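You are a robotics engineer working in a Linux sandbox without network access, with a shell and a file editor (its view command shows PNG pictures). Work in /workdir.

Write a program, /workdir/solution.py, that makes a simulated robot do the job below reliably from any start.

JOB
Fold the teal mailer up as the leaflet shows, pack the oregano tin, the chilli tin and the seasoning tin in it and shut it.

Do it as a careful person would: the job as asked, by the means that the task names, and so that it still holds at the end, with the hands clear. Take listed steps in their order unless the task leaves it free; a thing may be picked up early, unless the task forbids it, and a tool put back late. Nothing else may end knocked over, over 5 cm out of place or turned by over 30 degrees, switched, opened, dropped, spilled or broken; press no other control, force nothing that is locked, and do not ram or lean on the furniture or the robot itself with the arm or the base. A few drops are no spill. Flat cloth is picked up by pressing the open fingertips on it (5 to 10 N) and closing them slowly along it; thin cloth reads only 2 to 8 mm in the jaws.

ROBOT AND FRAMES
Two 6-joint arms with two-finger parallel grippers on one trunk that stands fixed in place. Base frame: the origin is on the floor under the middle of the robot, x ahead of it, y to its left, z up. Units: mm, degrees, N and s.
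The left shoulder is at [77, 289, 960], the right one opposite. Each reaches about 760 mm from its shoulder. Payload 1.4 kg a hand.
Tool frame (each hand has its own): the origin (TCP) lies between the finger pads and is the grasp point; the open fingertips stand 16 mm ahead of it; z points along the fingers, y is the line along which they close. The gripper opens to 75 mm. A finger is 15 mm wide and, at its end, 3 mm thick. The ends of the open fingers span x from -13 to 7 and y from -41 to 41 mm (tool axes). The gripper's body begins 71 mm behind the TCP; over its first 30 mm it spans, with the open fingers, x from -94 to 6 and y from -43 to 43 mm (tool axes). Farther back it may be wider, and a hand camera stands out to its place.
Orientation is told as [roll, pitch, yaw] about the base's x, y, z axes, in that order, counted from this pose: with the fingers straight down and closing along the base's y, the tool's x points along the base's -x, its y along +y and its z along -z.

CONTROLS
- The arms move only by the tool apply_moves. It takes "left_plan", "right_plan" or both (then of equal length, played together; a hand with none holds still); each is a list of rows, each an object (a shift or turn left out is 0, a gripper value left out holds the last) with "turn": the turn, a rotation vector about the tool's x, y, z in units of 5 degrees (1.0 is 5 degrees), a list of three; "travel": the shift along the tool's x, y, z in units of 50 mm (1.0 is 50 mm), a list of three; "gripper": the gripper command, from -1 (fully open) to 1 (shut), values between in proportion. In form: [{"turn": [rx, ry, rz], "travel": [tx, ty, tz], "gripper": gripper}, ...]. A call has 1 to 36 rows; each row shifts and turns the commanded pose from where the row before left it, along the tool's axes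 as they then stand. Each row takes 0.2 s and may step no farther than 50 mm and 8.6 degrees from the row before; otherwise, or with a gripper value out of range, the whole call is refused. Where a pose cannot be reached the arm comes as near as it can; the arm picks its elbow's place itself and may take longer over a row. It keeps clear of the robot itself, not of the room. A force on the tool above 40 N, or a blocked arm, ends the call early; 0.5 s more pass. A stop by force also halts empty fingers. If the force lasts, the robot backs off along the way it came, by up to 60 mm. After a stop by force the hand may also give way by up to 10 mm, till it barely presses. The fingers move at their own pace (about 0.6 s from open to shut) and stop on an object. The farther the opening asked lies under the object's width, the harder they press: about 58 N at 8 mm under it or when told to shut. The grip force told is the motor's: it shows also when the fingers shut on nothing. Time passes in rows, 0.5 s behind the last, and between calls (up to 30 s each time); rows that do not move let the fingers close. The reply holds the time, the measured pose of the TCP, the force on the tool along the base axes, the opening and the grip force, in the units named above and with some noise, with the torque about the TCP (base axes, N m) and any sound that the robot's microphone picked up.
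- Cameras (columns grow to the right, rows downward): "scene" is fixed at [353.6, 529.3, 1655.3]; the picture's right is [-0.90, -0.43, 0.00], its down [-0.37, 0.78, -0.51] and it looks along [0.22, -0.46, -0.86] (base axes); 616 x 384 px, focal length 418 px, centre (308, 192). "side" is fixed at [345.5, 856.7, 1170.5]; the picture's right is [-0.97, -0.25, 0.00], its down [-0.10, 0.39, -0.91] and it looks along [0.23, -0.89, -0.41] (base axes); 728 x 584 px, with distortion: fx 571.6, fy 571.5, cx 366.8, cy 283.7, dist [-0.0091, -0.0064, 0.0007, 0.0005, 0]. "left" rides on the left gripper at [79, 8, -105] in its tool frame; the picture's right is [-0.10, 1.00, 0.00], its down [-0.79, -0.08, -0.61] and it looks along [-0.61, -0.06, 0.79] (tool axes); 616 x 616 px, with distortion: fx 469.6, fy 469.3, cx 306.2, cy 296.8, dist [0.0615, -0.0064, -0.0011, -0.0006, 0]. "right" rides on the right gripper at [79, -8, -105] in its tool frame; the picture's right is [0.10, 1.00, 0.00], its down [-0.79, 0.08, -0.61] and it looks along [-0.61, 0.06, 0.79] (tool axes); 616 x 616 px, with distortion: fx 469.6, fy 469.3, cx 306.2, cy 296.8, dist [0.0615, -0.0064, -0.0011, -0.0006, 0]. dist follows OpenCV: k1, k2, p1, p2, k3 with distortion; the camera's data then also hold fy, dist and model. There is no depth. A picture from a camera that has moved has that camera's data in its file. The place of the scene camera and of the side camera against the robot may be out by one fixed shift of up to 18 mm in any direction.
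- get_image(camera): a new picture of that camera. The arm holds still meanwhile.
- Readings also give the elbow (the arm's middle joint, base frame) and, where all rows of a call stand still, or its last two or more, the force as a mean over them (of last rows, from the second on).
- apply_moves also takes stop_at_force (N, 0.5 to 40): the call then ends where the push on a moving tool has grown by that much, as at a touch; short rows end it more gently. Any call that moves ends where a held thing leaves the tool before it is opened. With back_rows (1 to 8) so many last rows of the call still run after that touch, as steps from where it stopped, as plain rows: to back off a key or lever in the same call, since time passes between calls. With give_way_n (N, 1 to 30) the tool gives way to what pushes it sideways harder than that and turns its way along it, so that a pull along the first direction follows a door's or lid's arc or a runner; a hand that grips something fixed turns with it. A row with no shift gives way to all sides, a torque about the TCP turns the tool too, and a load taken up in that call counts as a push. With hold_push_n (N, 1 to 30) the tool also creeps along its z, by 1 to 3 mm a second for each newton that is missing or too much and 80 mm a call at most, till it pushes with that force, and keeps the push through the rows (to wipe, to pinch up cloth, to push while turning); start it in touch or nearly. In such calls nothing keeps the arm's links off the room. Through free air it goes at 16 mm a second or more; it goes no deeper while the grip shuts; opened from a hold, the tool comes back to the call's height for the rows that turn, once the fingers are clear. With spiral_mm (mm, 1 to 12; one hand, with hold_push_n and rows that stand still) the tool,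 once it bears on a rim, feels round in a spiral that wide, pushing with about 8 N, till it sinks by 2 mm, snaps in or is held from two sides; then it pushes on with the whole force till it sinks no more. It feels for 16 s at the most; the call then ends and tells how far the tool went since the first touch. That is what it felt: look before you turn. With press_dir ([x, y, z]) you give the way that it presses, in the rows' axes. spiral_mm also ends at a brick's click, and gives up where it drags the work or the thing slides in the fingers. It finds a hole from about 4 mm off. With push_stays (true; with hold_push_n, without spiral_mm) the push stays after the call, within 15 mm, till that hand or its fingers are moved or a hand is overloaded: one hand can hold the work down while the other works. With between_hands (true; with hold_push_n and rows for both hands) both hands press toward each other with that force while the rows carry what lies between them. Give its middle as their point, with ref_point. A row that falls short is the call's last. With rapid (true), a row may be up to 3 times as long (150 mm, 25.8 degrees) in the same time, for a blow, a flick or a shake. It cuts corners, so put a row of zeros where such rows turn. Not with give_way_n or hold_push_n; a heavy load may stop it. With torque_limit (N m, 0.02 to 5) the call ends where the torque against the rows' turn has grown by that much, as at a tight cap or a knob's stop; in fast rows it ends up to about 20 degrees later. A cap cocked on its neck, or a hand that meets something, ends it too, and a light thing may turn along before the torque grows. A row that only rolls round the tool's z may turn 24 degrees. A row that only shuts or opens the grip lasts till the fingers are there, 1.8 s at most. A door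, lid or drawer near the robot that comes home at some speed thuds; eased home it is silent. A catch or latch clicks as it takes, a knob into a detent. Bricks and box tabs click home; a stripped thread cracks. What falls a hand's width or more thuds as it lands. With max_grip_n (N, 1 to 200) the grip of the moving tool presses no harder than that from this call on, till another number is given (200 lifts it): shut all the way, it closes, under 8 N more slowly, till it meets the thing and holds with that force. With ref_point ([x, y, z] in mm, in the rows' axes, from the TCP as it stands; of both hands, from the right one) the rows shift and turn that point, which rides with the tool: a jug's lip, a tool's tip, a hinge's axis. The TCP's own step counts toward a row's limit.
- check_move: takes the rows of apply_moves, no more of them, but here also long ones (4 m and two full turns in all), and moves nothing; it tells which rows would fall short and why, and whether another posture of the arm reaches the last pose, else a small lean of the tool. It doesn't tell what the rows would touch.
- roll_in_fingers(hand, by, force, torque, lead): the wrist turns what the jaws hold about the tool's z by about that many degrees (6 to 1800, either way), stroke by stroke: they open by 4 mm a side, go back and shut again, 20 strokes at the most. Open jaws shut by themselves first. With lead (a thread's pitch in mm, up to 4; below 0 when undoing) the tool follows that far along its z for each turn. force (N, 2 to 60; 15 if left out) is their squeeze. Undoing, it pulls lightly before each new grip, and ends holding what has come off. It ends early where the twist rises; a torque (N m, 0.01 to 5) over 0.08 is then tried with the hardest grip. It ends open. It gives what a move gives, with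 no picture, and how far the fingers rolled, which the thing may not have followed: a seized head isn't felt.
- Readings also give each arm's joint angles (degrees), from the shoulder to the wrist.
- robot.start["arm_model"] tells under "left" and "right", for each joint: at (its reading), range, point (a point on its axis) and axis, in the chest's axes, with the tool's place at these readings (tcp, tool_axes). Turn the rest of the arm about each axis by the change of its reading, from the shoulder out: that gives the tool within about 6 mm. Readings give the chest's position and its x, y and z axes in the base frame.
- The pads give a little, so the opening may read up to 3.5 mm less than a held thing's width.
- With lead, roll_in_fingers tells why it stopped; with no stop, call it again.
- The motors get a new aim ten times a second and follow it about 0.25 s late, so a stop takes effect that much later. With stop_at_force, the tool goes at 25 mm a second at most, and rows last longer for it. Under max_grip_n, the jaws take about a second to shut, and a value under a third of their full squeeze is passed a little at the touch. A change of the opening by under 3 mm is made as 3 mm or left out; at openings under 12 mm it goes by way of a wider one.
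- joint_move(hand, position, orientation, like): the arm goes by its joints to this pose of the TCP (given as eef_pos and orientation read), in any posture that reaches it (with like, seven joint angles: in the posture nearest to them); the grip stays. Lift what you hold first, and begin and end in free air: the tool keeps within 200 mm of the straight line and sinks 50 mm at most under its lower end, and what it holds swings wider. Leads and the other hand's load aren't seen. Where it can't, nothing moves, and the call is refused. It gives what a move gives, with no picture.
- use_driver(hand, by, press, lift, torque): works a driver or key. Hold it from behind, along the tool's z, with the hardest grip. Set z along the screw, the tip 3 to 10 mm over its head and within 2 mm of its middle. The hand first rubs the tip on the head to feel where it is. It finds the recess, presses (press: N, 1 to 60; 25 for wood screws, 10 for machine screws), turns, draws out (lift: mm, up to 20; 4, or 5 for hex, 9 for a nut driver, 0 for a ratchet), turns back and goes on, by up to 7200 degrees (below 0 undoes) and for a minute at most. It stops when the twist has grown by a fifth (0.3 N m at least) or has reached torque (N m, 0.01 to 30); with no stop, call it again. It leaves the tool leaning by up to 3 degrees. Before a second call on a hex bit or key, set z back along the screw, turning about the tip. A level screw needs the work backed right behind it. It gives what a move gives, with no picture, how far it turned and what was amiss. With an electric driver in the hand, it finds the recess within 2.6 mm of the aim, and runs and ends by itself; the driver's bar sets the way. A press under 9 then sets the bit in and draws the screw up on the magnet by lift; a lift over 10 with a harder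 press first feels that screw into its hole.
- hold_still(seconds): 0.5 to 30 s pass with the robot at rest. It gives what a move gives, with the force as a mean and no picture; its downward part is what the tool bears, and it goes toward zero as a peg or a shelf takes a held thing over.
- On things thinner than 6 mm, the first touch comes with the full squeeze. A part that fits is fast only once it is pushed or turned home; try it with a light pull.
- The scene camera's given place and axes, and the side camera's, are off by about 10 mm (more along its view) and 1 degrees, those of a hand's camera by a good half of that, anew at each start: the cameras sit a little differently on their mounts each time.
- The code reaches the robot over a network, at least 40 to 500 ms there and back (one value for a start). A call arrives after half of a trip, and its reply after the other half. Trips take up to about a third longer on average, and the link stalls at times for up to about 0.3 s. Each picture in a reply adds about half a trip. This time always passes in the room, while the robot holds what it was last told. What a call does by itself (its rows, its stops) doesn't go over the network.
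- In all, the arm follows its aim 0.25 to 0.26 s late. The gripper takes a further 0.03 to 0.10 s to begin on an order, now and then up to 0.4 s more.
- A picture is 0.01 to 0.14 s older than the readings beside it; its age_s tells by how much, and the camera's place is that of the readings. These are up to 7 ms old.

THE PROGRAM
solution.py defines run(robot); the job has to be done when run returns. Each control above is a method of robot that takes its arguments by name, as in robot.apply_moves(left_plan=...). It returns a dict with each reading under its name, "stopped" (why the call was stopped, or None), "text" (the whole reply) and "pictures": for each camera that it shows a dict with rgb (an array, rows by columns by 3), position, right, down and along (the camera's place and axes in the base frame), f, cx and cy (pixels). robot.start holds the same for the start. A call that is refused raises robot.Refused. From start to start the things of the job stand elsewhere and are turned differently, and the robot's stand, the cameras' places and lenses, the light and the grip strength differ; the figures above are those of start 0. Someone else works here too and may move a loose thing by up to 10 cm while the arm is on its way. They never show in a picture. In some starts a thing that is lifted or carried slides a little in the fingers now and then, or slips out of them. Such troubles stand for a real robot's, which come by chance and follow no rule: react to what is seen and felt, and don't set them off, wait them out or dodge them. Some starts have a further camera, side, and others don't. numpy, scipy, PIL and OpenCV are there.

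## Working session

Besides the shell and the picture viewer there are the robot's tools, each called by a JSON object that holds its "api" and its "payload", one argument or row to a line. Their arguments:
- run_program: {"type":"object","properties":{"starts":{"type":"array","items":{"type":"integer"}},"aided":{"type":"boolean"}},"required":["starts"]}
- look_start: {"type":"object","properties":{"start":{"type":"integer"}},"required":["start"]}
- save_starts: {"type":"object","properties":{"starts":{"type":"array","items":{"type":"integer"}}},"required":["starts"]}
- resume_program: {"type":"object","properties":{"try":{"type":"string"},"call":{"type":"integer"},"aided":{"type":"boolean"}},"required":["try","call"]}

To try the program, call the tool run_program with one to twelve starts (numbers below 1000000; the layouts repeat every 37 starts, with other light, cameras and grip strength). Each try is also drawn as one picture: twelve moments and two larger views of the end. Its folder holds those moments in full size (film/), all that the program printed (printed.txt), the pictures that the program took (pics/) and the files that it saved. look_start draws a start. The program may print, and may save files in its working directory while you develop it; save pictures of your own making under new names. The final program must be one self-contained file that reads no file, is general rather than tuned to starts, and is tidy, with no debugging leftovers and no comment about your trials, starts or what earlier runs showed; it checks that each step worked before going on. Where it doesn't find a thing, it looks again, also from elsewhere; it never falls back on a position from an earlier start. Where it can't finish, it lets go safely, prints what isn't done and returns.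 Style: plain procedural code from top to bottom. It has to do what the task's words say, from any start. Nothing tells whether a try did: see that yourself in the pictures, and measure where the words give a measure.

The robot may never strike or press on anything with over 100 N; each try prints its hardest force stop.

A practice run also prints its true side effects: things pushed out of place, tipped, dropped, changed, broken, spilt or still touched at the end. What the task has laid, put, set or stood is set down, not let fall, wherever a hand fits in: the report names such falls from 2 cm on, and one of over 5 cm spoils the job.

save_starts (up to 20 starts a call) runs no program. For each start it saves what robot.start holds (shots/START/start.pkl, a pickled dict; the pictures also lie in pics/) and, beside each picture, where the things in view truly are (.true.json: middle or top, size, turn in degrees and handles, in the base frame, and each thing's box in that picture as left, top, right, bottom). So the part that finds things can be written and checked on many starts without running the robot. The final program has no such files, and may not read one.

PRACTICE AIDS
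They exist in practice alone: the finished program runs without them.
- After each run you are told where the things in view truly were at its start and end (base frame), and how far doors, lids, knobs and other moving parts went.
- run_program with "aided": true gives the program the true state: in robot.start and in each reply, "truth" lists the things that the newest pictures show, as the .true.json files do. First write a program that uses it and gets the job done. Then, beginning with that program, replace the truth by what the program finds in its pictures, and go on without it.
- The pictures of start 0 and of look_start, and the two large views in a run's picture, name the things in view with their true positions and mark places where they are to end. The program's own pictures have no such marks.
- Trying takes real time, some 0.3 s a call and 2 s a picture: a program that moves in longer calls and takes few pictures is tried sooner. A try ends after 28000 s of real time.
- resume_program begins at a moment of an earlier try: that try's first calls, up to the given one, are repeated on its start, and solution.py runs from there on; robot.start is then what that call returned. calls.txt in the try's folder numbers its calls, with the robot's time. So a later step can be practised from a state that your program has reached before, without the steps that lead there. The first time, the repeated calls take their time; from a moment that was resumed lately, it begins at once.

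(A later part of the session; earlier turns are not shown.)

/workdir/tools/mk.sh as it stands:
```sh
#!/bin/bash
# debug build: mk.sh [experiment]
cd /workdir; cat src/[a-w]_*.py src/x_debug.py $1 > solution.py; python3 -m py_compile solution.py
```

```bash
cd /workdir && sed -n 1420,1860p /tmp/tidy.py
```

```text
    if 'holder' in S:
        drop_wall()
    S['holder'] = hand, point + miss - miss @ axes[:, 1] * axes[:, 1], axes, 0
    S['angles']['front'] = 90
    follow_holder()


def press_down(force, lift=0.):
    """Presses the held mailer on the table, or lifts it."""
    hand, point, axes, before = S['holder']
    sweep({hand: [step_to(point + lift * Z, axes, rows=4, force=-press * Z) for press in (min(force, before), force)]})
    S['holder'] = hand, point, axes, force
    if force and S['reply'][hand + '_width'] < .8:
        raise GiveUp('the mailer has slipped out of the fingers')
    if not lift:
        follow_holder()


def carry(way):
    """Slides the held mailer along a way."""
    hand, point, axes, _ = S['holder']
    press_down(0, 5)
    move({hand: [(*in_room(point + 5 * Z, axes, place=place), None) for place in way]}, step=12., swing=4.)
    S['place'] = way[-1]
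    press_down(3)


def drop_wall():
    """Lets go of the wall that is held."""
    press_down(0)
    hand, point, axes, _ = S.pop('holder')
    del S['rest']
    sweep({hand: [step_to(point, axes, opening(34), rows=3), step_to(point + 45 * Z - 10 * axes[:, 2], axes)]})


def carrying_ways(places, grip):
    """For each of many places, the best of a straight and some bowed ways there, and the room on it for the mailer and its holder."""
    shares, rim = np.linspace(0, 1, 15)[:, None], card_points(S['angles'])
    bows = np.array([(0, 0, 0), (0, 40, 0), (-40, 0, 0), (-50, 50, 0), (30, 60, 0)])[:, None, None]
    ways = S['place'] + shares * (places - S['place'])[:, None] + bows * sin(180 * shares)
    rooms = np.array([[room_for(bowed, rim) + 4 for bowed in ways], reach(S['holder'][0], ways.reshape(-1, 3), grip).reshape(ways.shape[:3]) + 10])
    least = (rooms.min(-1) - np.minimum(rooms[..., 0] - 14, 0)).min(0).clip(None, 14)
    return ways[least.argmax(0), np.arange(len(places))], least.max(0)


def make_way(hand, plans, then={}):
    """Slides the held mailer to where a hand can best follow one of these plans and, if it can be, what comes then; tells which."""
    holder, point, axes, _ = S['holder']
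    places, grip = np.r_[S['place'][None], PLACES], holding_path(point, axes)
    base = fitness(places, {holder: grip}).clip(None, 14)
    rooms = np.array([np.minimum(base, reach(hand, places, plan)) for plan in plans])
    liking = 7 * (np.arange(len(places)) == 0) - .012 * apart(places, S['place'])
    liking += sum(.6 * reach(next_hand, places, plan).clip(0, 12) for next_hand, plan in then.items())
    few = np.argsort(-rooms.max(0) - liking)[:250]
    ways, room = carrying_ways(places[few], grip)
    best = np.argmax(np.minimum(rooms.max(0)[few], room) + liking[few])
    if few[best]:
        park(OTHER[holder])
        carry(ways[best])
        look_side(OTHER[holder], {})
    return rooms[:, few[best]].argmax()


def take_hold(hand, wall, stopgap):
    """Takes a wall in a hand, unless it has one; where there is no room for that, another grip moves the mailer first."""
    path = gripping_path(hand, wall)
    if 'holder' not in S and reach(hand, S['place'][None], path)[0] < 0:
        grip_wall(*stopgap)
        if stopgap[0] == hand:
            make_way(hand, [path])
            drop_wall()
    if 'holder' not in S or S['holder'][0] != hand:
        grip_wall(hand, wall)


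def leave_for(hand, plan, then={}):
    """Leaves the mailer where a hand can follow a plan; one that stands free is taken again only if it is out of reach."""
    if 'holder' not in S and reach(hand, S['place'][None], plan)[0] < 0 and lid_slope() < 25:
        take_hold(hand, 'side', (OTHER[hand], 'side'))
    if 'holder' in S:
        make_way(hand, [plan], then)
        drop_wall()


def look_side(hand, free, guesses=({},)):
    """Looks down on the hand's own end of the mailer."""
    inspect(hand, A(-70 * SIDE[hand], 10, 40), A(.3 * SIDE[hand], .25, -.9), {'back': 3., 'lid': 4., **free}, guesses, (3., 1.2))


# The hand's rake, slew and slant at -10, 40, 90 and 150 degrees of an ear, when it is upright and when it lies low.
EAR_POSTURES = {'front': ([(0, 18, 20)] * 4, [(0, -38, 46), (0, -35, 46), (0, -15, 46), (0, 3, 46)]),
                'back': ([(12, 18, 28), (6, 14, 28), (14, 10, 24), (22, 0, 12)], [(0, 5, 46), (0, 0, 46), (3, -28, 46), (22, -35, 28)])}


def ear_path(hand, wall, angles, low, rest=-48):
    """The way of a fingertip on the outer face of an ear that springs toward an angle of rest."""
    s, name = -SIDE[hand], wall + ' ear ' + hand[0].upper()
    path = []
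    for angle in angles:
        rake, slew, slant = (np.interp(angle, (-10, 40, 90, 150), column) for column in zip(*EAR_POSTURES[wall][low]))
        axes = Rx(rake) @ Rz(s * slew) @ tool_axes(lean(-s * X, slant), -Y if low else -s * X)
        normal = inward(name, {wall: 88, name: angle})
        point = on(name, {wall: 88, name: angle}, *((132 * s, 82) if wall == 'back' else (135 * s, -82)), -1.5)
        path.append(step_to(point, axes, SHUT, 2, np.clip((angle - rest) / 22, 0, .8 + abs(angle) / 55) * normal, TIP + 5 * X * np.clip(3 * axes[:, 0] @ normal, -1, 1)))
    return path


def beside(hand, w, height=0.):
    """A waypoint moved out to the hand's own side, clear of the ears and wings."""
    return {**w, 'point': A(-190 * SIDE[hand], w['point'][1], w['point'][2] + height), 'force': np.zeros(3), 'rows': 1}


def fold_ear(hand, wall, end):
    """Folds an ear far in and holds it there, so that it springs back to about square."""
    name = wall + ' ear ' + hand[0].upper()
    start = S['angles'][name] if not -13 < S['angles'][name] < 40 else -13

    def plans(low):
        way_in = ear_path(hand, wall, (min(start - 25, 55),), low, start)
        way_out = ear_path(hand, wall, np.linspace(end, 60, 5), low, 85)
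        return ([beside(hand, way_in[0], 70), beside(hand, way_in[0])] + way_in, ear_path(hand, wall, np.linspace(start + 8, end, 10 if start < 40 else 6), low, start - 15),
                way_out + [beside(hand, way_out[-1]), beside(hand, way_out[-1], 70)])

    way_in, path, way_out = plans(make_way(hand, [sum(plans(low), []) for low in (False, True)]))
    press_down(14)
    hover(hand, way_in[0]['point'], way_in[0]['axes'], SHUT, way_in[0]['at'])
    braced(hand, way_in)
    swing(hand, path, 6)
    call('hold_still', seconds=5)
    braced(hand, way_out)
    S['angles'][name] = 88


def roll_path(hand, y=-22, shut=False):
    """The way of the fingers that raise a side wall and roll it over: one follows the inner wall, one backs the outer."""
    s, side = -SIDE[hand], hand[0].upper()
    stages = np.array([(10, 4, 52), (25, 12, 52), (38, 20, 50), (51, 27, 48), (64, 34, 46), (77, 42, 44), (88, 52, 40), (90, 70, 32),
                       (90, 88, 23), (90, 105, 15), (90, 122, 9), (90, 138, 4), (90, 153, 1), (90, 167, 0)], float)
    path = []
    for outer, roll, slope in stages:
        angles = {'outer ' + side: outer, 'top ' + side: roll / 2, 'inner ' + side: roll / 2}
        point, normal = on('inner ' + side, angles, 211 * s, y, -1), inward('inner ' + side, angles)
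        width = np.interp(outer, (38, 64), (0, 0 if shut else 60)) if outer < 80 else (103 - s * point[0]) / cos(slope)
        axes = Rx(np.interp(slope, (5, 35), (12, 0))) @ tool_axes(lean(-s * X, slope), -Y)
        force = (1.2 + roll / 45) * normal
        force -= s * X * max(0, 220 + s * np.cross(point - 98 * s * X, force)[1]) / 60 * (roll > 80)
        path.append(step_to(point, axes, opening(width), 2, force, fingertip(axes, width, -s * X)))
    return path


def lift_side(hand):
    """Goes under the side wall while the other hand lifts the mailer, and bends it up far enough to stay off the table."""
    s, path = -SIDE[hand], roll_path(hand, shut=True)[:5]
    under = [step_to((x * s, -26, z), path[0]['axes'], SHUT, rows) for x, z, rows in ((262, 70, 1), (258, 8, 1), (216, 6, 4))]
    make_way(hand, [under + path])
    hover(hand, under[0]['point'], under[0]['axes'])
    press_down(0, 34)
    sweep({hand: under})
    press_down(12)
    swing(hand, path, 6)
    braced(hand, [step_to(w['point'], w['axes'], rows=2) for w in path[:0:-1]] + [step_to((255 * s, -22, 60), path[0]['axes'])])


def nudging_path(hand, angles, x=124):
    """The way of a fingertip behind a wing of the lid, while the back wall has these angles."""
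    s = -SIDE[hand]
    return [step_to(on('wing ' + hand[0].upper(), {'back': back}, x * s, 195, -2), tool_axes(lean(-s * X, 50), -Y), SHUT, 2, at=TIP + 5 * X) for back in angles]


def right_back_wall(hand, end):
    """Swings the back wall upright by pushing on a wing of the lid from behind."""
    start = S['angles']['back']
    w = nudging_path(hand, [start - 14], 175)[0]
    path = nudging_path(hand, (start - 14, start, 90, (90 + end) / 2, end, end, (90 + end) / 2, 90, 80, 70)) + nudging_path(hand, [70], 180)
    make_way(hand, [[w] + path], {hand: sum(rolling_plans(hand), [])})
    press_down(12)
    hover(hand, w['point'], w['axes'])
    braced(hand, path)


def rolling_plans(hand):
    """The way to a side wall, the way that rolls it over, and its end.  A wall that has curled is raised from behind."""
    s, side, path = -SIDE[hand], hand[0].upper(), roll_path(hand)[1:]
    way_in = [step_to((x * s, -22, z), path[0]['axes'], SHUT, rows) for x, z, rows in ((255, 70, 1), (245, 40, 1), (200, 40, 3))]
    end = [step_to((85 * s, -22, z), path[-1]['axes'], opening(38)) for z in (5, 85)]
    if S['angles'].get('outer ' + side, 0) > 75:
        return end[1:] * 2, [], end
    if S['angles'].get('top ' + side, 0) + S['angles'].get('inner ' + side, 0) > 70:
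        name, axes = 'outer ' + side, Rx(14) @ tool_axes(lean(-s * X, 40), -Y)
        path = [step_to(on(name, angles, 141 * s, -22, -1), axes, opening(70), 3, .5 * k * inward(name, angles), fingertip(axes, 68, s * X))
                for k, angles in enumerate(bending({name: 90}, 4), 1)] + path[-6:]
        way_in = [beside(hand, path[0], 40), beside(hand, path[0])]
    return way_in, path, end


def tabs_home():
    return S['heard'].count('click') > 1


def roll_side(hand):
    """Rolls the raised side wall over the ears, squeezes its tabs over their slots and strokes them in."""
    s, (way_in, path, end) = -SIDE[hand], rolling_plans(hand)
    at = lambda x, z, width, rows, down=0: step_to((x * s, -22, z), end[0]['axes'], opening(width), rows, -down * Z)
    height = lambda: max(tip_now(hand)[0][2], 8)
    make_way(hand, [way_in + path + end])
    press_down(12)
    hover(hand, way_in[0]['point'], way_in[0]['axes'], way_in[0]['grip'], way_in[0]['at'])
    braced(hand, way_in[1:])
    swing(hand, path, 7)
    for attempt in range(3):
        braced(hand, [at(85, 20, 38, 3), at(85, 7, 38, 5, 3 + 3 * attempt)])
        if height() > 43:
            break
        z = height()
        for width in (22, 12, 0):
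            braced(hand, [at(101 - max(width, 12) / 2, z, width, 4)])
        if S['reply'][hand + '_width'] < 12:
            x = s * tip_now(hand)[0][0]
            for _ in range(3):
                if not tabs_home():
                    sweep({hand: [at(x, height(), 17, 4), at(x, 29, 17, 4)]}, max_grip_n=7)
                    braced(hand, [at(x, 29, 0, 10)])
                if not tabs_home():
                    drag = min(1.7 * S['reply'][hand + '_grasp_force'], 21)
                    braced(hand, [at(x, 10, 0, 8, drag), at(x, 10, 0, 3, drag + 4)])
                    braced(hand, [at(x, height() + 6, 0, 6)])
            break
    sweep({hand: [at(95, height(), 34, 4)]}, max_grip_n=200)
    braced(hand, [at(96, 85, 34, 1)])


def seat_tabs(hand):
    """Presses on the top of a rolled side wall till its tabs are home."""
    axes, point = roll_path(hand)[-1]['axes'], A(-93.5 * SIDE[hand], -10, 66)
    hover(hand, point + 25 * Z, axes)
    braced(hand, [step_to(point + height * Z, axes, rows=4, force=-force * Z) for height, force in ((0, 0), (0, 16), (0, 16), (0, 0), (25, 0))])


def fold_ears(hand):
    """Folds in both ears at the hand's own end of the mailer, so far that the side wall can rise beside them."""
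    ears = {wall: wall + ' ear ' + hand[0].upper() for wall in ('front', 'back')}
    ends, least = {'front': 152, 'back': 152}, {'front': 85, 'back': 76}
    for attempt in range(7):
        wall = next((wall for wall in ears if S['angles'][ears[wall]] < least[wall] - 3 * (attempt > 3)), None)
        if wall is None:
            return
        fold_ear(hand, wall, ends[wall])
        ends[wall] = min(ends[wall] + 5, 166)
        look_side(hand, {**dict.fromkeys(ears.values(), 6.), ears[wall]: 8.}, [{ears[wall]: angle} for angle in (0, 45, 70, 90)])
    raise GiveUp('the %s ears do not stay in' % hand)


def build_side(hand):
    """Rolls the side wall at the hand's own end over the ears, with the back wall upright so that its ear stays under it."""
    side = hand[0].upper()
    outer, top, inner = (name + side for name in ('outer ', 'top ', 'inner '))
    free, rolled = dict.fromkeys((outer, top, inner), 6.), lambda *angles: dict(zip((outer, top, inner), angles))
    S['heard'], nudges, seatings = '', 0, 0
    for _ in range(12):
        if S['angles'].get(outer, 0) < 14:
            fold_ears(hand)
            lift_side(hand)
            look_side(hand, {**free, 'front ear ' + side: 5.}, [rolled(0, 0, 0), rolled(20, 4, 4), rolled(35, 8, 8)])
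        elif S['angles']['back'] < (84 if nudges < 2 else 80):
            nudges += 1
            right_back_wall(hand, 110 if nudges < 2 else 115)
            look_side(hand, {}, [{'back': angle} for angle in (75, 85, 92)])
        else:
            nudges = 0
            roll_side(hand)
            if not tabs_home():
                look_side(hand, free, [rolled(90, 80, 100), rolled(55, 25, 25), rolled(55, 45, 50), rolled(30, 8, 8)])
            if tabs_home() or S['angles'][outer] > 75:
                S['angles'].update({**rolled(90, 80, 100), 'front ear ' + side: 90, 'back ear ' + side: 90})
                seat_tabs(hand)
                seatings += 1
                if tabs_home() or seatings > 2:
                    return
    raise GiveUp('the %s side wall does not lock' % hand)


# ---------------------------------------------------------------- the tins

BERTHS = dict(zip(TINS, (A(-46, 16), A(46, 16), A(0, -14))))
PAD = A(-2, 0, 7)
SLANT = 31


def spot_tin(view, name, near, reach):
    """Notes where a view shows a tin; tells whether it does."""
    spot, score = match_tin(view, name, A(*near), reach)
    if score > .24:
        S['tins'][name] = spot
    return score > .24


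def search_tin(name):
    """Looks for a tin where it was last seen, in the box and then all over the right half of the table."""
    for sight in (A(.1, 0, -1), A(.6, .2, -1)):
        for spot in [S['tins'].get(name, A(430, -220)), A(600, -180), A(450, -40), S['place'][:2], A(360, -280), A(560, -330)]:
            survey('right', A(*spot, TABLE), sight, 380., None)
            if spot_tin(snap('right'), name, spot, 240):
                return
    raise GiveUp('the %s is not to be found' % name)


def in_box(name):
    return np.linalg.norm(S['tins'][name] - S['place'][:2]) < 78


def tin_grasp(name):
    """The best way to take a tin by its sides: the point for the pads, the tool's axes, its slant and the room that it has."""
    spot = S['tins'][name]
    point = A(*spot, TABLE + 13 + 4 * (room_at(spot) < 5))
    around, slant = (a.reshape(-1, 1) for a in np.meshgrid(np.arange(0, 360, 6), (10, 17, 24, SLANT, 35, 39, 42)))
    camera = X * cos(around) + Y * sin(around)
    R = tool_axes(-Z * cos(slant) - camera * sin(slant), camera)
    p = point - R @ PAD
    score = np.minimum(np.minimum(inverse('right', p, R)[1], margin('right', p + 45 * (Z - R[..., 2]), R)), 12)
    score = np.minimum(score, clearance('right', p + 30 * Z, R, 62) + 5)
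    for other in set(S['tins']) - {name}:
        for side in (-33, 33):
            score = np.minimum(score, np.linalg.norm(spot + side * R[:, :2, 1] - S['tins'][other], axis=1) - 20)
    liking = camera @ (-8 * mailer_frame()[1][:, 1] if in_box(name) else .5 * unit(shoulder('right') - point))
    best = np.argmax(score - .12 * abs(slant[:, 0] - SLANT) + liking)
    return point, R[best], slant[best, 0], score[best]


def settle(hand, p, R):
    """Goes to a pose, and makes up for what the joints' friction leaves over; gives the pose that was aimed at."""
    aim = p
    for _ in range(3):
        move({hand: [(aim, R, None, 2)]}, step=15.)
        miss = p - true_pose(hand, *reading(hand))[0]
        if np.linalg.norm(miss) < 2:
            break
        aim = aim + np.clip(.8 * miss, -6, 6)
    return aim


def draw_tin(name):
    """Draws a tin toward the right shoulder with the fingertips on its top, the hand stretched out on its side."""
    top = A(*S['tins'][name], TABLE + 22)
    out = unit((top - shoulder('right')) * (1, 1, 0))
    R = max((tool_axes(lean(out, 54), side * np.cross(Z, out)) for side in (1, -1)), key=lambda R: clearance('right', top + 10 * Z - R @ TIP, R))
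    pose = lambda drawn, height, press: bearing('right', top - drawn * out + height * Z - R @ TIP, R, -press * (Z + .5 * out * (drawn > 0)))
    fly('right', *pose(0, 45, 0), SHUT)
    move({'right': [(*pose(*stage), SHUT, 5) for stage in ((0, 4, 0), (0, 0, 5), (32, 0, 5), (32, 6, 0), (32, 60, 0))]})
    search_tin(name)


def take_tin(name):
    """Takes a tin once two looks on the way agree on its place; gives the hand's slant, or None if it holds nothing."""
    if holds_tin():
        return SLANT
    point, R, slant, room = tin_grasp(name)
    if room < 2 and np.linalg.norm(point - shoulder('right')) > 650 and not in_box(name):
        return draw_tin(name)
    for back in (45, 20):
        (fly if back > 20 else lambda hand, *pose: move({hand: [pose]}))('right', point - R @ PAD + back * (Z - R[:, 2]), R, opening(64))
        if not spot_tin(snap('right'), name, point[:2], 20 if in_box(name) else 150) and not in_box(name):
            search_tin(name)
            return None
        if np.linalg.norm(S['tins'][name] - point[:2]) > 12:
            return None
        point[:2] = S['tins'][name]
    aim = settle('right', point - R @ PAD + 20 * Z, R)
    S['taken'] = aim - 20 * Z, R
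    move({'right': [(*S['taken'], None, 3)]})
    move({'right': [(*S['taken'], SHUT, 7)]}, max_grip_n=30)
    move({'right': [(aim + 25 * Z, R, None if holds_tin() else opening(64), 4)]})
    return slant if holds_tin() else None


def holds_tin():
    return 38 < S['reply']['right_width'] < 51 and S['reply']['right_grasp_force'] > 5


def packing_step(name, height, slant=SLANT):
    """The held tin over its berth, with the hand leaning away from the lid."""
    return step_to((*BERTHS[name], height), tool_axes(lean(Y, slant), -Y), at=PAD)


def look_in(name):
    """Looks down into the box at a tin's berth; gives the view."""
    return inspect('right', A(*BERTHS[name], 20), A(-.15, .3, -.95), {'lid': 5.}, slack=(8., 3.), above=False)


def put_tin(name, slant):
    """Sets the held tin down on the floor of the box; it is let go only when it has got there."""
    for _ in range(4):
        own = np.clip(slant, SLANT - 4, SLANT + 3)
        tilt, w = abs(slant - own), packing_step(name, 105, own)
        hover('right', w['point'], w['axes'], None, PAD)
        if not holds_tin():
            return
        p, R = in_room((*BERTHS[name], 7 + 23.5 * sin(tilt) + 9 * cos(tilt)), w['axes'], PAD)
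        aim = settle('right', p + 24 * Z, R) - 24 * Z
        above = lambda: true_pose('right', *reading('right'))[0][2] - p[2]
        if above() < 34:
            move({'right': [(*bearing('right', aim, R, -2 * Z), None, 5)]})
        if above() < 9:
            move({'right': [(aim, R, opening(57), 5)]})
        sweep({'right': [w]})
        if not holds_tin():
            return
        look_in(name)
    raise GiveUp('the %s does not go into the box' % name)


def packed(name, slack):
    """Whether a tin lies near enough to its berth."""
    return np.linalg.norm(S['tins'][name] - placed(S['place'], BERTHS[name][None])[0]) < slack


def pack():
    """Packs the three tins, one after the other."""
    plan = [packing_step(name, height) for name in TINS for height in (16, 105)]
    leave_for('right', plan, {'left': gripping_path('left', 'side')})
    park('left')
    look_lid('right', {})
    for name in TINS:
        if name not in S['tins']:
            search_tin(name)
        for attempt in range(9):
            if packed(name, 8 + attempt):
                break
            if reach('right', S['place'][None], plan)[0] < -4:
                raise GiveUp('the box is out of reach')
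            slant = take_tin(name)
            if slant is not None:
                put_tin(name, slant)
                if not spot_tin(look_in(name), name, S['place'][:2], 150):
                    search_tin(name)
        else:
            raise GiveUp('the %s cannot be packed' % name)
    move({'right': [(*true_pose('right', *S['aim']['right']), None)]}, max_grip_n=200)


# ---------------------------------------------------------------- the lid
```

```bash
cd /workdir && sed -n 1860,2140p /tmp/tidy.py; cat src/x_debug.py
```

```text
def wing_step(hand, depth, front, width, force=(0, 0, 0)):
    """Open fingers astride a wing's crease: the front fingertip so far in from the crease and so far in front of the lid."""
    s, tilt = -SIDE[hand], panel_poses(S['angles'])['lid'][0]
    axes = tool_axes(tilt @ A(-s * sin(66), -cos(66), 0), s * X)
    return step_to(on('lid', {}, (87 - depth) * s, 180, CARD / 2 + front), axes, opening(width), 2, tilt @ (A(-s, 0, 1) * force),
                   fingertip(axes, width - 2, tilt[:, 2]) - 5 * X)


def fold_wing(hand, end):
    """Squeezes a bent wing far in and holds it there, so that it springs back to about square."""
    name, rest = 'wing ' + hand[0].upper(), S['angles']['wing ' + hand[0].upper()]

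    def plans():
        path = [wing_step(hand, -36 * cos(angle) - 2, 36 * sin(angle), 60, (.5 + (angle - rest) / 22) * A(sin(angle), 0, cos(angle))) for angle in np.linspace(rest, 95, 4)]
        path += [wing_step(hand, depth, 36, width, (force, 0, 0)) for depth, width, force in ((10, 60, 2.7), (19, 58, 3), (27, 54, 3.3), (34, 46, 3.5), (40, 41, 4), (46, 40, 4.5))]
        way_out = [wing_step(hand, depth, width - 10, width) for depth, width in ((30, 44), (24, 60), (16, 72), (-5, 72), (-60, 72))]
        return [wing_step(hand, -100, 30, 60), wing_step(hand, -36 * cos(rest) - 22, 36 * sin(rest), 60)], path, way_out

    way_in, path, way_out = plans()
    make_way(hand, [way_in + path + way_out])
    press_down(12)
    hover(hand, way_in[0]['point'], way_in[0]['axes'], way_in[0]['grip'], way_in[0]['at'])
    braced(hand, way_in)
    swing(hand, path, 10)
    for angle in (end - 10, end, end):
        tip = tip_now(hand, path[-1]['at'], 4 * SIDE[hand] * X)[0]
        depth = np.clip(87 + SIDE[hand] * (tip - given(tip))[0], 15, 50)
        front = min(depth * sin(angle) / -cos(angle) - 1.45 / cos(angle), 53.5 * sin(angle) + 1.3)
        braced(hand, [{**wing_step(hand, depth, front, front + 1, (4, 0, 0)), 'rows': 3}])
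    call('hold_still', seconds=6)
    braced(hand, way_out)
    S['angles'][name] = 88


def flap_path(hand, name, stages, slant, grip, out=0., load=0.):
    """The way of the fingers that hold a wing or the tuck flap; a stage is the lid's slope and the flap's angle."""
    s, path = -SIDE[hand], []
    for slope, angle in stages:
        angles = {**lid_at(slope), name: angle}
        axes = panel_poses({**S['angles'], **angles})[name][0] @ tool_axes(A(-s * sin(slant), -cos(slant), 0), s * X)
        point = on(name, angles, *((38 * s, 258) if name == 'tuck' else (108 * s, 184)), CARD / 2) - out * axes[:, 2]
        path.append(step_to(point, axes, grip, 2, -load * min(angle / 30, 1) * inward('lid', angles)))
    return path


def crease_flap(hand, name):
    """Takes a wing or the tuck flap between the fingers and bends it, and leaves the lid about upright."""
    start = S['angles']['back'] + S['angles']['lid'] - 90, S['angles'].get(name, 0)
    bent, drawn, rest = ((-36, 100), (9, 54), (-3, 52)) if name == 'tuck' else ((min(start[0], -12), 100), (-10, 54), (-10, 54))

    def plans(slant):
        way = lambda stages, grip, **more: flap_path(hand, name, stages, slant, grip, **more)
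        return (way([start], opening(50), out=55) + way([start], opening(50)),
                way([start, start, *np.linspace(start, bent, 10)], SHUT, load=2 * (name == 'tuck')),
                way([*np.linspace(bent, drawn, 5), drawn, rest], SHUT) + way([rest, rest], opening(40)) + way([rest], None, out=55))

    slants = (28, 44) if name == 'tuck' else (45, 60)
    way_in, path, way_out = plans(slants[make_way(hand, [sum(plans(slant), []) for slant in slants])])
    press_down(12)
    hover(hand, way_in[0]['point'], way_in[0]['axes'], way_in[0]['grip'])
    braced(hand, way_in + path)
    call('hold_still', seconds=3)
    braced(hand, way_out)
    S['angles'].update({**lid_at(rest[0]), name: rest[1]})


def lid_at(slope):
    """The lid's crease when the lid is so far forward of upright."""
    return {'lid': slope + 90 - S['angles']['back']}


def look_lid(hand, free, guesses=({},)):
    """Looks at the box and its lid from above and the hand's own side."""
    guesses = [{**guess, 'lid': S['angles']['lid'] + more} for guess in guesses for more in (-10, 10, 0)]
    inspect(hand, A(0, 30, 90), A(.5 * SIDE[hand], .45, -.75), {'back': 2., 'lid': 8., **free}, guesses)


def square_wing(hand):
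    """Bends the wing at the hand's own end until it stands square to the lid."""
    name, end = 'wing ' + hand[0].upper(), 150
    look_lid(hand, {name: 4.})
    for _ in range(6):
        if S['angles'][name] < 35:
            crease_flap(hand, name)
        else:
            fold_wing(hand, end)
            end += 3
        look_lid(hand, {name: 8.}, [{name: angle} for angle in (0, 50, 70, 90)])
        if S['angles'][name] > 84:
            return
    raise GiveUp('the %s wing does not stay in' % hand)


def bend_tuck():
    take_hold('right', 'side', ('left', 'side'))
    for _ in range(3):
        crease_flap('left', 'tuck')
        look_lid('left', {'tuck': 8., 'wing L': 3.}, [{'tuck': angle} for angle in (0, 30, 55)])
        if S['angles']['tuck'] > 42:
            return
    raise GiveUp('the tuck flap does not bend')


def astride(rake):
    """The left hand's axes with its fingers astride the lid's front edge."""
    return Rx(rake) @ tool_axes(lean(X, 20), -X)


def closing_path(stages):
    """The way of the open fingers that bring the lid down, one on the tuck flap and one, but for a gap, on the lid."""
    path = []
    for slope, tuck, gap in stages:
        rake, angles = max(slope + tuck / 2 - 90, -slope / 2), {**lid_at(slope), 'tuck': tuck}
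        width = min((38 * sin(tuck) + 2 - 2 * cos(tuck)) / cos(slope - rake) + gap, 73)
        across = max(tuck - 50, 6) / 13
        along = (np.interp(slope, (-10, 15, 60), (40, 100, 150)) - across * (38 + 114 * cos(tuck))) / (114 * sin(tuck))
        force = panel_poses({**S['angles'], **angles})['tuck'][0] @ (0, along, across) if gap > 0 else A(0, 1, -2.6)
        path.append(step_to(on('tuck', angles, 15, 274, -.5), astride(rake), opening(width), 3, force, fingertip(astride(rake), width - 2, -Y) + 5 * X))
    return path


def pressing_path(slope, rake, width, spot):
    """The way of the rear finger, at a spot of the lid, while the front finger swings clear and the lid is pressed home."""
    stages = [(slope, angle, width, 3) for angle in np.linspace(rake, 8, 5)[1:]] + [(slope, 8, wide, 3) for wide in np.linspace(width, 68, 4)[1:]]
    stages += [(angle, 8, 68, force) for angle, force in zip(np.linspace(slope, 92, 6)[1:], (4, 6, 8, 10, 13))]
    return [step_to(on('lid', lid_at(angle), *spot), astride(rake), opening(width), 2, -force * Z, fingertip(astride(rake), width - 2, Y) + 5 * X)
            for angle, rake, width, force in stages]


def lid_slope():
    return S['angles']['back'] + S['angles']['lid'] - 90


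def see_lid(stages, above):
    """Reads the lid's slope and the tuck flap's angle from the right, where the hand is out of the left arm's way."""
    inspect('right', A(0, -10, 80), A(-.72, .36, -.6), {'lid': 8., 'tuck': 7.}, [{**lid_at(slope), 'tuck': tuck} for slope, tuck in stages], ASTRAY, 395., above)
    park('right')


def fork_lid(top):
    """Bends the tuck flap in and takes it and the lid, at a slope, between the fingers; gives the aim's last shift.

    With the lid steep the table takes the push; with the lid half down the right hand has to press on a side wall meanwhile.
    """
    slope, tuck = lid_slope(), S['angles']['tuck']
    path = closing_path([(slope + (top - slope) * share, tuck + (112 - tuck) * bent, gap) for share, bent, gap in
                         ((0, .02, 30), (.25, .08, 30), (.5, .16, 30), (.75, .27, 28), (.9, .42, 24), (1, .58, 20), (1, .74, 15), (1, .88, 10), (1, 1, 7), (1, 1, 7))])
    if top > 24:
        hold('right', step_to((92, -35, 64), tool_axes(lean(Y - X, 50), -X - Y)), 8)
    hover('left', path[0]['point'] + 25 * Z, path[0]['axes'], path[0]['grip'], path[0]['at'])
    shift = swing('left', closing_path([(top + 4, 115, 0)]), 3.5, swing('left', path, 10))
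    if top > 24:
        let_go(40)
    S['angles'].update(**lid_at(top), tuck=115)
    return shift


def tuck_in():
    """Brings the lid down till the tuck flap is inside the box; gives the way on from there, or the way to let go if it is not."""
    top, place = max(lid_slope() + 2, 20), S['place']
    shift, path = fork_lid(top), closing_path(np.linspace((top + 4, 115, 0), (70, 118, 0), 8))
    see_lid([(top + more, tuck) for more in (-8, 8, 0) for tuck in (62, 115)], False)
    if S['angles']['tuck'] < 77 or apart(S['place'], place) > 30:
        return [{**path[0], 'grip': OPEN}]
    S['place'], w = place, path[-1]
    swing('left', path[1:] + [w], 3.5, shift)
    if tip_now('left', w['at'])[0][2] > w['point'][2] + 14:
        return [{**w, 'grip': OPEN}]
    S['angles'].update(**lid_at(69), tuck=112)
    width, (turned, shift) = 37.5 * (1 - w['grip']), panel_poses(S['angles'])['lid']
    spot = (tip_now('left', fingertip(w['axes'], width - 2, Y) + 5 * X, w['force'])[0] - shift) @ turned
    return pressing_path(69, turn_of(w['axes'] @ astride(0).T)[0], width, (*spot[:2], -.5))


def shut_lid():
    """Brings the lid down with its wings and tuck flap inside the walls, and presses it home."""
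    start = closing_path([(lid_slope(), S['angles']['tuck'], 30)])[0]
    way_down = closing_path([(15, 70, 28), (20, 112, 7), (50, 117, 0), (70, 118, 0)]) + pressing_path(69, 39, 40, (15, 200))
    leave_for('left', [{**start, 'point': start['point'] + 25 * Z}] + way_down)
    park('right')
    for _ in range(3):
        look_lid('left', {'tuck': 5., 'wing L': 3., 'wing R': 3.})
        if lid_slope() < 66:
            path = tuck_in()
        else:
            path = pressing_path(lid_slope(), 8, 68, (15, 200, -.5))[6:]
            hover('left', path[0]['point'] + 25 * Z, path[0]['axes'], path[0]['grip'], path[0]['at'])
        for w in path:
            sweep({'left': [w]})
        if len(path) > 1:
            call('hold_still', seconds=12)
        sweep({'left': [{**path[-1], 'force': np.zeros(3), 'point': path[-1]['point'] + height * Z, 'rows': 5} for height in (6, 100)]})
        park('left')
        see_lid(((15, 60), (30, 65), (45, 68), (72, 100), (82, 94), (90, 90)), True)
        if lid_slope() > 82:
            return
    raise GiveUp('the lid does not shut')


# ---------------------------------------------------------------- the job

def build_right_side():
    take_hold('left', 'front', ('left', 'upright'))
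    build_side('right')


def build_left_side():
    take_hold('right', 'side', ('left', 'upright'))
    build_side('left')


def square_right_wing():
    if 'holder' not in S:
        park('right')
        look_lid('left', {})
    take_hold('left', 'side', ('right', 'side'))
    square_wing('right')


def square_left_wing():
    take_hold('right', 'side', ('left', 'side'))
    square_wing('left')


def withdraw():
    """Puts back a tin that is held, lets go of the mailer and takes both hands out of the way."""
    if holds_tin():
        p, R = S['taken']
        fly('right', p + 30 * Z, R)
        move({'right': [(p, R, None, 6), (p, R, opening(64), 5), (p + 40 * Z, R, None)]})
    if 'holder' in S:
        park(OTHER[S['holder'][0]], opening(30))
        drop_wall() if 'rest' in S else let_go()
    for hand in sorted(HANDS, key=lambda hand: -reading(hand)[0][2]):
        park(hand, opening(30))


def find_mailer():
    """Finds the mailer and all its creases anew."""
    inspect('left', A(0, 20, 50), Rz(-S['place'][2]) @ A(.3, -.1, -1), dict.fromkeys(list(PANELS)[1:], 6.), slack=ASTRAY, distance=400.)


STEPS = (('finding the blank and the tins', get_bearings),
         ('laying the blank out', lay_out),
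         ('raising the back wall', raise_back_wall),
         ('raising the front wall', raise_front_wall),
         ('rolling the right side wall over its ears', build_right_side),
         ('rolling the left side wall over its ears', build_left_side),
         ('packing the tins', pack),
         ('folding in the right wing of the lid', square_right_wing),
         ('folding in the left wing of the lid', square_left_wing),
         ('bending the tuck flap', bend_tuck),
         ('shutting the lid', shut_lid))


def run(robot):
    begin(robot)
    done, setbacks, lost = 0, 0, False
    while done < len(STEPS) and setbacks < 4:
        try:
            if lost:
                find_mailer()
            STEPS[done][1]()
            done, lost = done + 1, False
        except (GiveUp, robot.Refused, ValueError, cv2.error) as trouble:
            print('Setback in %s: %s.' % (STEPS[done][0], trouble))
            setbacks, lost = setbacks + 1, done > 0
            withdraw()
    if done < len(STEPS):
        print('Not done: %s.' % ', '.join(what for what, _ in STEPS[done:]))
    else:
        print('The mailer is folded, packed and shut.')


import pickle, os, json
np.set_printoptions(precision=1, suppress=True, linewidth=220)
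_LOG = open('log.txt', 'w')
DBG = {'n': 0, 'T': {}, 'pic': 0}
def LOG(*a): print(*a, file=_LOG, flush=True)
SHORT = {'front wall': 'front', 'back wall': 'back', 'lid': 'lid', 'tuck flap': 'tuck'}
for _w, _c in (('right', 'R'), ('left', 'L')):
    SHORT.update({_w + ' front ear': 'fe' + _c, _w + ' back ear': 'be' + _c, _w + ' outer wall': 'out' + _c, _w + ' wall top': 'top' + _c,
                  _w + ' inner wall': 'in' + _c, _w + ' lid wing': 'w' + _c, _w + ' wing': 'w' + _c})
def truth_line():
    T = DBG['T']; m = T.get('')
    if m is None: return ''
    return 'M%s y%.0f t%.0f ' % (np.int32(m['centre']), m['yaw'], m['tilt']) + ' '.join('%s%s%.0f' % (n, '=' if t['n'] == DBG['n'] else '~', t['now']) for n, t in sorted(T.items()) if 'now' in t and abs(t['now']) > 1.5)
class Spy:
    def __init__(self, robot):
        self.r = robot; self.start = robot.start; self.Refused = robot.Refused; self.note(robot.start)
    def note(self, r):
        for t in r.get('truth', []):
            n = t['name'].replace('teal mailer', '').strip(); DBG['T'][SHORT.get(n, n)] = dict(t, n=DBG['n'])
    def __getattr__(self, name):
        def call(**k):
            with open('trace.pkl', 'ab') as f: pickle.dump((DBG['n'], {a: b for a, b in S.items() if a in ('aim', 'place', 'angles', 'holder', 'rest', 'tins')}), f)
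            t = __import__('time').time(); r = getattr(self.r, name)(**k); DBG['wait'] = DBG.get('wait', 0) + __import__('time').time() - t
            DBG['n'] += 1; self.note(r)
            if name == 'apply_moves' and 'place' in S and not DBG.get('quiet'):
                F = mailer_frame()[1]; out = []; old = S['reply']; S['reply'] = r
                for h in HANDS:
                    if h + '_plan' in k: out.append('%s%s F%s w%.1f g%.0f' % (h[0].upper(), tip_now(h, DBG.get('at', TIP))[0], (F.T @ A(*r[h + '_force'])).round(0), r[h + '_width'], r[h + '_grasp_force']))
                S['reply'] = old
                bad = ' '.join(l for l in r['text'].split('\n') if 'reach' in l or 'stopped' in l or 'sound' in l or 'heard' in l or 'click' in l)
                LOG('#%d t%.0f' % (DBG['n'], r['time']), *out, '|', truth_line(), bad[:200])
            elif 'heard' in r['text']: LOG('#%d' % DBG['n'], name, [l for l in r['text'].split('\n') if 'heard' in l])
            return r
        return call
def overlay(view, fit=None, k=0, text=''):
    pic, eye, axes, _ = view
    im = np.ascontiguousarray(pic['rgb'][:, :, ::-1]).copy()
    place, angles = (fit['place'], fit['angles']) if fit else (S['place'], S['angles'])
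    if fit: eye, axes = fit['cameras'][k]
    o, F = mailer_frame(place)
    e = visible_edges(pic, F.T @ (eye - o), F.T @ axes, angles); off, found, hidden = find_edges(pic, e, 3)
    for uv, of, f, hd in zip(e['uv'], off, found, hidden):
        cv2.circle(im, tuple(np.int32(uv * 16)), 22, (0, 255, 0) if f and abs(of) < 1.5 else (255, 128, 0) if hd else (0, 0, 255), -1, cv2.LINE_AA, 4)
    cv2.putText(im, text, (4, im.shape[0] - 8), 0, .55, (0, 0, 0), 3); cv2.putText(im, text, (4, im.shape[0] - 8), 0, .55, (255, 255, 255), 1)
    return im
def save_state(tag):
    pickle.dump({k: v for k, v in S.items() if k not in ('robot', 'reply')}, open('state_%s.pkl' % tag, 'wb')); LOG('STATE', tag, 'call', DBG['n'])
def load_state(robot, path, n=0):
    DBG['n'] = n; begin(Spy(robot)); S.update(pickle.load(open(path, 'rb')))
    if 'pose' in vars(robot): robot.pose = dict(S['aim']); DBG['follow'] = 1
def load_at(robot, run, n):
    import glob
    folder = glob.glob('/workdir/runs/%s*' % run)[0]
    load_state(robot, max(glob.glob(folder + '/state_*.pkl'), key=os.path.getmtime), n)
    f = open(folder + '/trace.pkl', 'rb')
    while True:
        k, small = pickle.load(f)
        if k == n: break
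    S.pop('holder', 0), S.pop('rest', 0), S.update(small); save_state('loaded')
def show(*cams):
    if not DBG.get('show'): return
    for c in cams: S['robot'].get_image(camera=c)
    LOG('#%d pic' % DBG['n'], cams, truth_line())
def SEEN(views, fit, *more):
    pickle.dump({'views': [({k: a for k, a in v[0].items() if k not in ('teal', 'light', 'card', 'robot', 'rgb')}, *v[1:]) for v in views], 'jpgs': [cv2.imencode('.jpg', v[0]['rgb'][..., ::-1], [1, 97, cv2.IMWRITE_JPEG_SAMPLING_FACTOR, cv2.IMWRITE_JPEG_SAMPLING_FACTOR_444])[1] for v in views], 'place': S['place'], 'more': more,
                 'truth': {n: t['now'] for n, t in DBG['T'].items() if 'now' in t}, 'by': [f.function for f in __import__('inspect').stack()[2:6]], 'fit': fit}, open('look_%03d.pkl' % DBG['n'], 'wb'))
    for k, v in enumerate(views):
        cv2.imwrite('fit_%03d_%d.jpg' % (DBG['n'], k), overlay(v, fit, k, '#%d %d/%d' % (DBG['n'], fit['good'], fit['seen'])))
    o, F = mailer_frame()
    LOG('#%d look %d/%d m%d' % (DBG['n'], fit['good'], fit['seen'], fit.get('mismatch', 0)), np.r_[(F.T @ A(*(fit['place'] - S['place'])[:2], 0))[:2], fit['place'][2] - S['place'][2]], 'sd', fit['place doubt'],
        ' '.join('%s=%.0f(%.1f)' % (n, fit['angles'][n], d) for n, d in fit['doubt'].items()), '|', truth_line())
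def regauge():
    shift = np.mean([S['error'][h][18:20] for h in HANDS], 0)
    for h in HANDS: S['error'][h][18:20] -= shift
    S['place'][:2] -= shift
def refind(cams):
    views = [snap(c) for c in cams]
    _, x, y, yaw = match_blank(views, S['place'][:2], 60, S['place'][2] + np.arange(-30, 31, 2), 4.)
    fit = fit_mailer(views, A(x, y, yaw), S['angles']); SEEN(views, fit); S['place'] = fit['place']
def truth_room(tray, leaflet, edge):
    n = int(2 * GRID[1] / CELL) + 1; free = np.ones((n, n), np.uint8)
    P = lambda xy: np.int32((xy - GRID[0] + GRID[1]) / CELL)
    cv2.fillPoly(free, [P(placed(A(*tray), np.array([[60, 125], [60, -125], [-60, -125], [-60, 125.]])))], 0)
    free[:, P(A(leaflet, 0))[0]:] = 0; free[P(A(0, 560))[1]:] = 0
    set_room(free == 0, CELLS[..., 0] > leaflet); S['edge'] = edge
def overview(hand='left'):
    c = placed(S['place'], A(0, 50)[None])[0]
    out = unit(np.r_[c - shoulder(hand)[:2], 0]); R = tool_axes(lean(out, 25), -out)
    fly(hand, np.r_[c, TABLE + 190], R, SHUT); refind([hand])
def truth_angles():
    names = {'fe': 'front ear ', 'be': 'back ear ', 'out': 'outer ', 'top': 'top ', 'in': 'inner ', 'w': 'wing '}
    for n, t in DBG['T'].items():
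        if 'now' in t: S['angles'][n if n in PANELS else names[n[:-1]] + n[-1]] = t['now']
def DRAW(views):
    layers = []
    for own in views.values():
        for pic, eye, axes, _ in own:
            im = top_view(pic, eye, axes, pic['rgb'][..., ::-1], *GRID, CELL, TABLE); ok = top_view(pic, eye, axes, 1 - pic['robot'], *GRID, CELL, TABLE) > .99
            im[~ok] = np.nan; layers.append(im)
    import warnings; warnings.simplefilter('ignore')
    im = np.nan_to_num(np.nanmedian(layers, 0)); im[S['room'][0] < 0] = im[S['room'][0] < 0] * .6 + A(0, 0, 100); im[S['room'][1] < 0] = im[S['room'][1] < 0] * .6 + A(100, 0, 0)
    im[:, abs(CELLS[0, :, 0] - S['edge']) < 2] = (0, 255, 0); cv2.imwrite('map.png', np.uint8(im[::-1]))
NAMES = 'bearings layout back front sideR sideL pack wingR wingL tuck shut'.split()
RESUMES = {}
def RESUME(robot):
    DBG['t'] = __import__('time').time()
    if robot.start['time'] < 5:
        begin(Spy(robot)); return 0
    load_at(robot, RESUMES['run'], RESUMES['call']); return NAMES.index(RESUMES['step'])
def STEP_DONE(k):
    import time
    LOG('OK %s #%d %.0fs wait %.0f cpu %.0f' % (NAMES[k], DBG['n'], time.time() - DBG['t'], DBG.get('wait', 0), time.process_time())); save_state(NAMES[k]); DBG['t'] = time.time()
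def SHOW_TRUTH():
    if DBG['T']: print(truth_line())
def SPOIL(path):
    if DBG.get('spoil') and int(abs(S['robot'].start['left_eef_pos'][0])) % 5 < DBG.pop('spoil') and len(path) > 1:
        LOG('SPOILT'); return [{**closing_path([(70, 118, 0)])[0], 'grip': OPEN}]
    return path
```

```bash
cd /workdir && tools/mk.sh && cp -r src an/src_076; df -h /workdir | tail -1; du -sh runs; python3 -m pyflakes /tmp/tidy.py 2>&1 | head
```

```text
/dev/vda        252G  6.4G   75G   8% /
4.7G	runs
python3.13: No module named pyflakes
```

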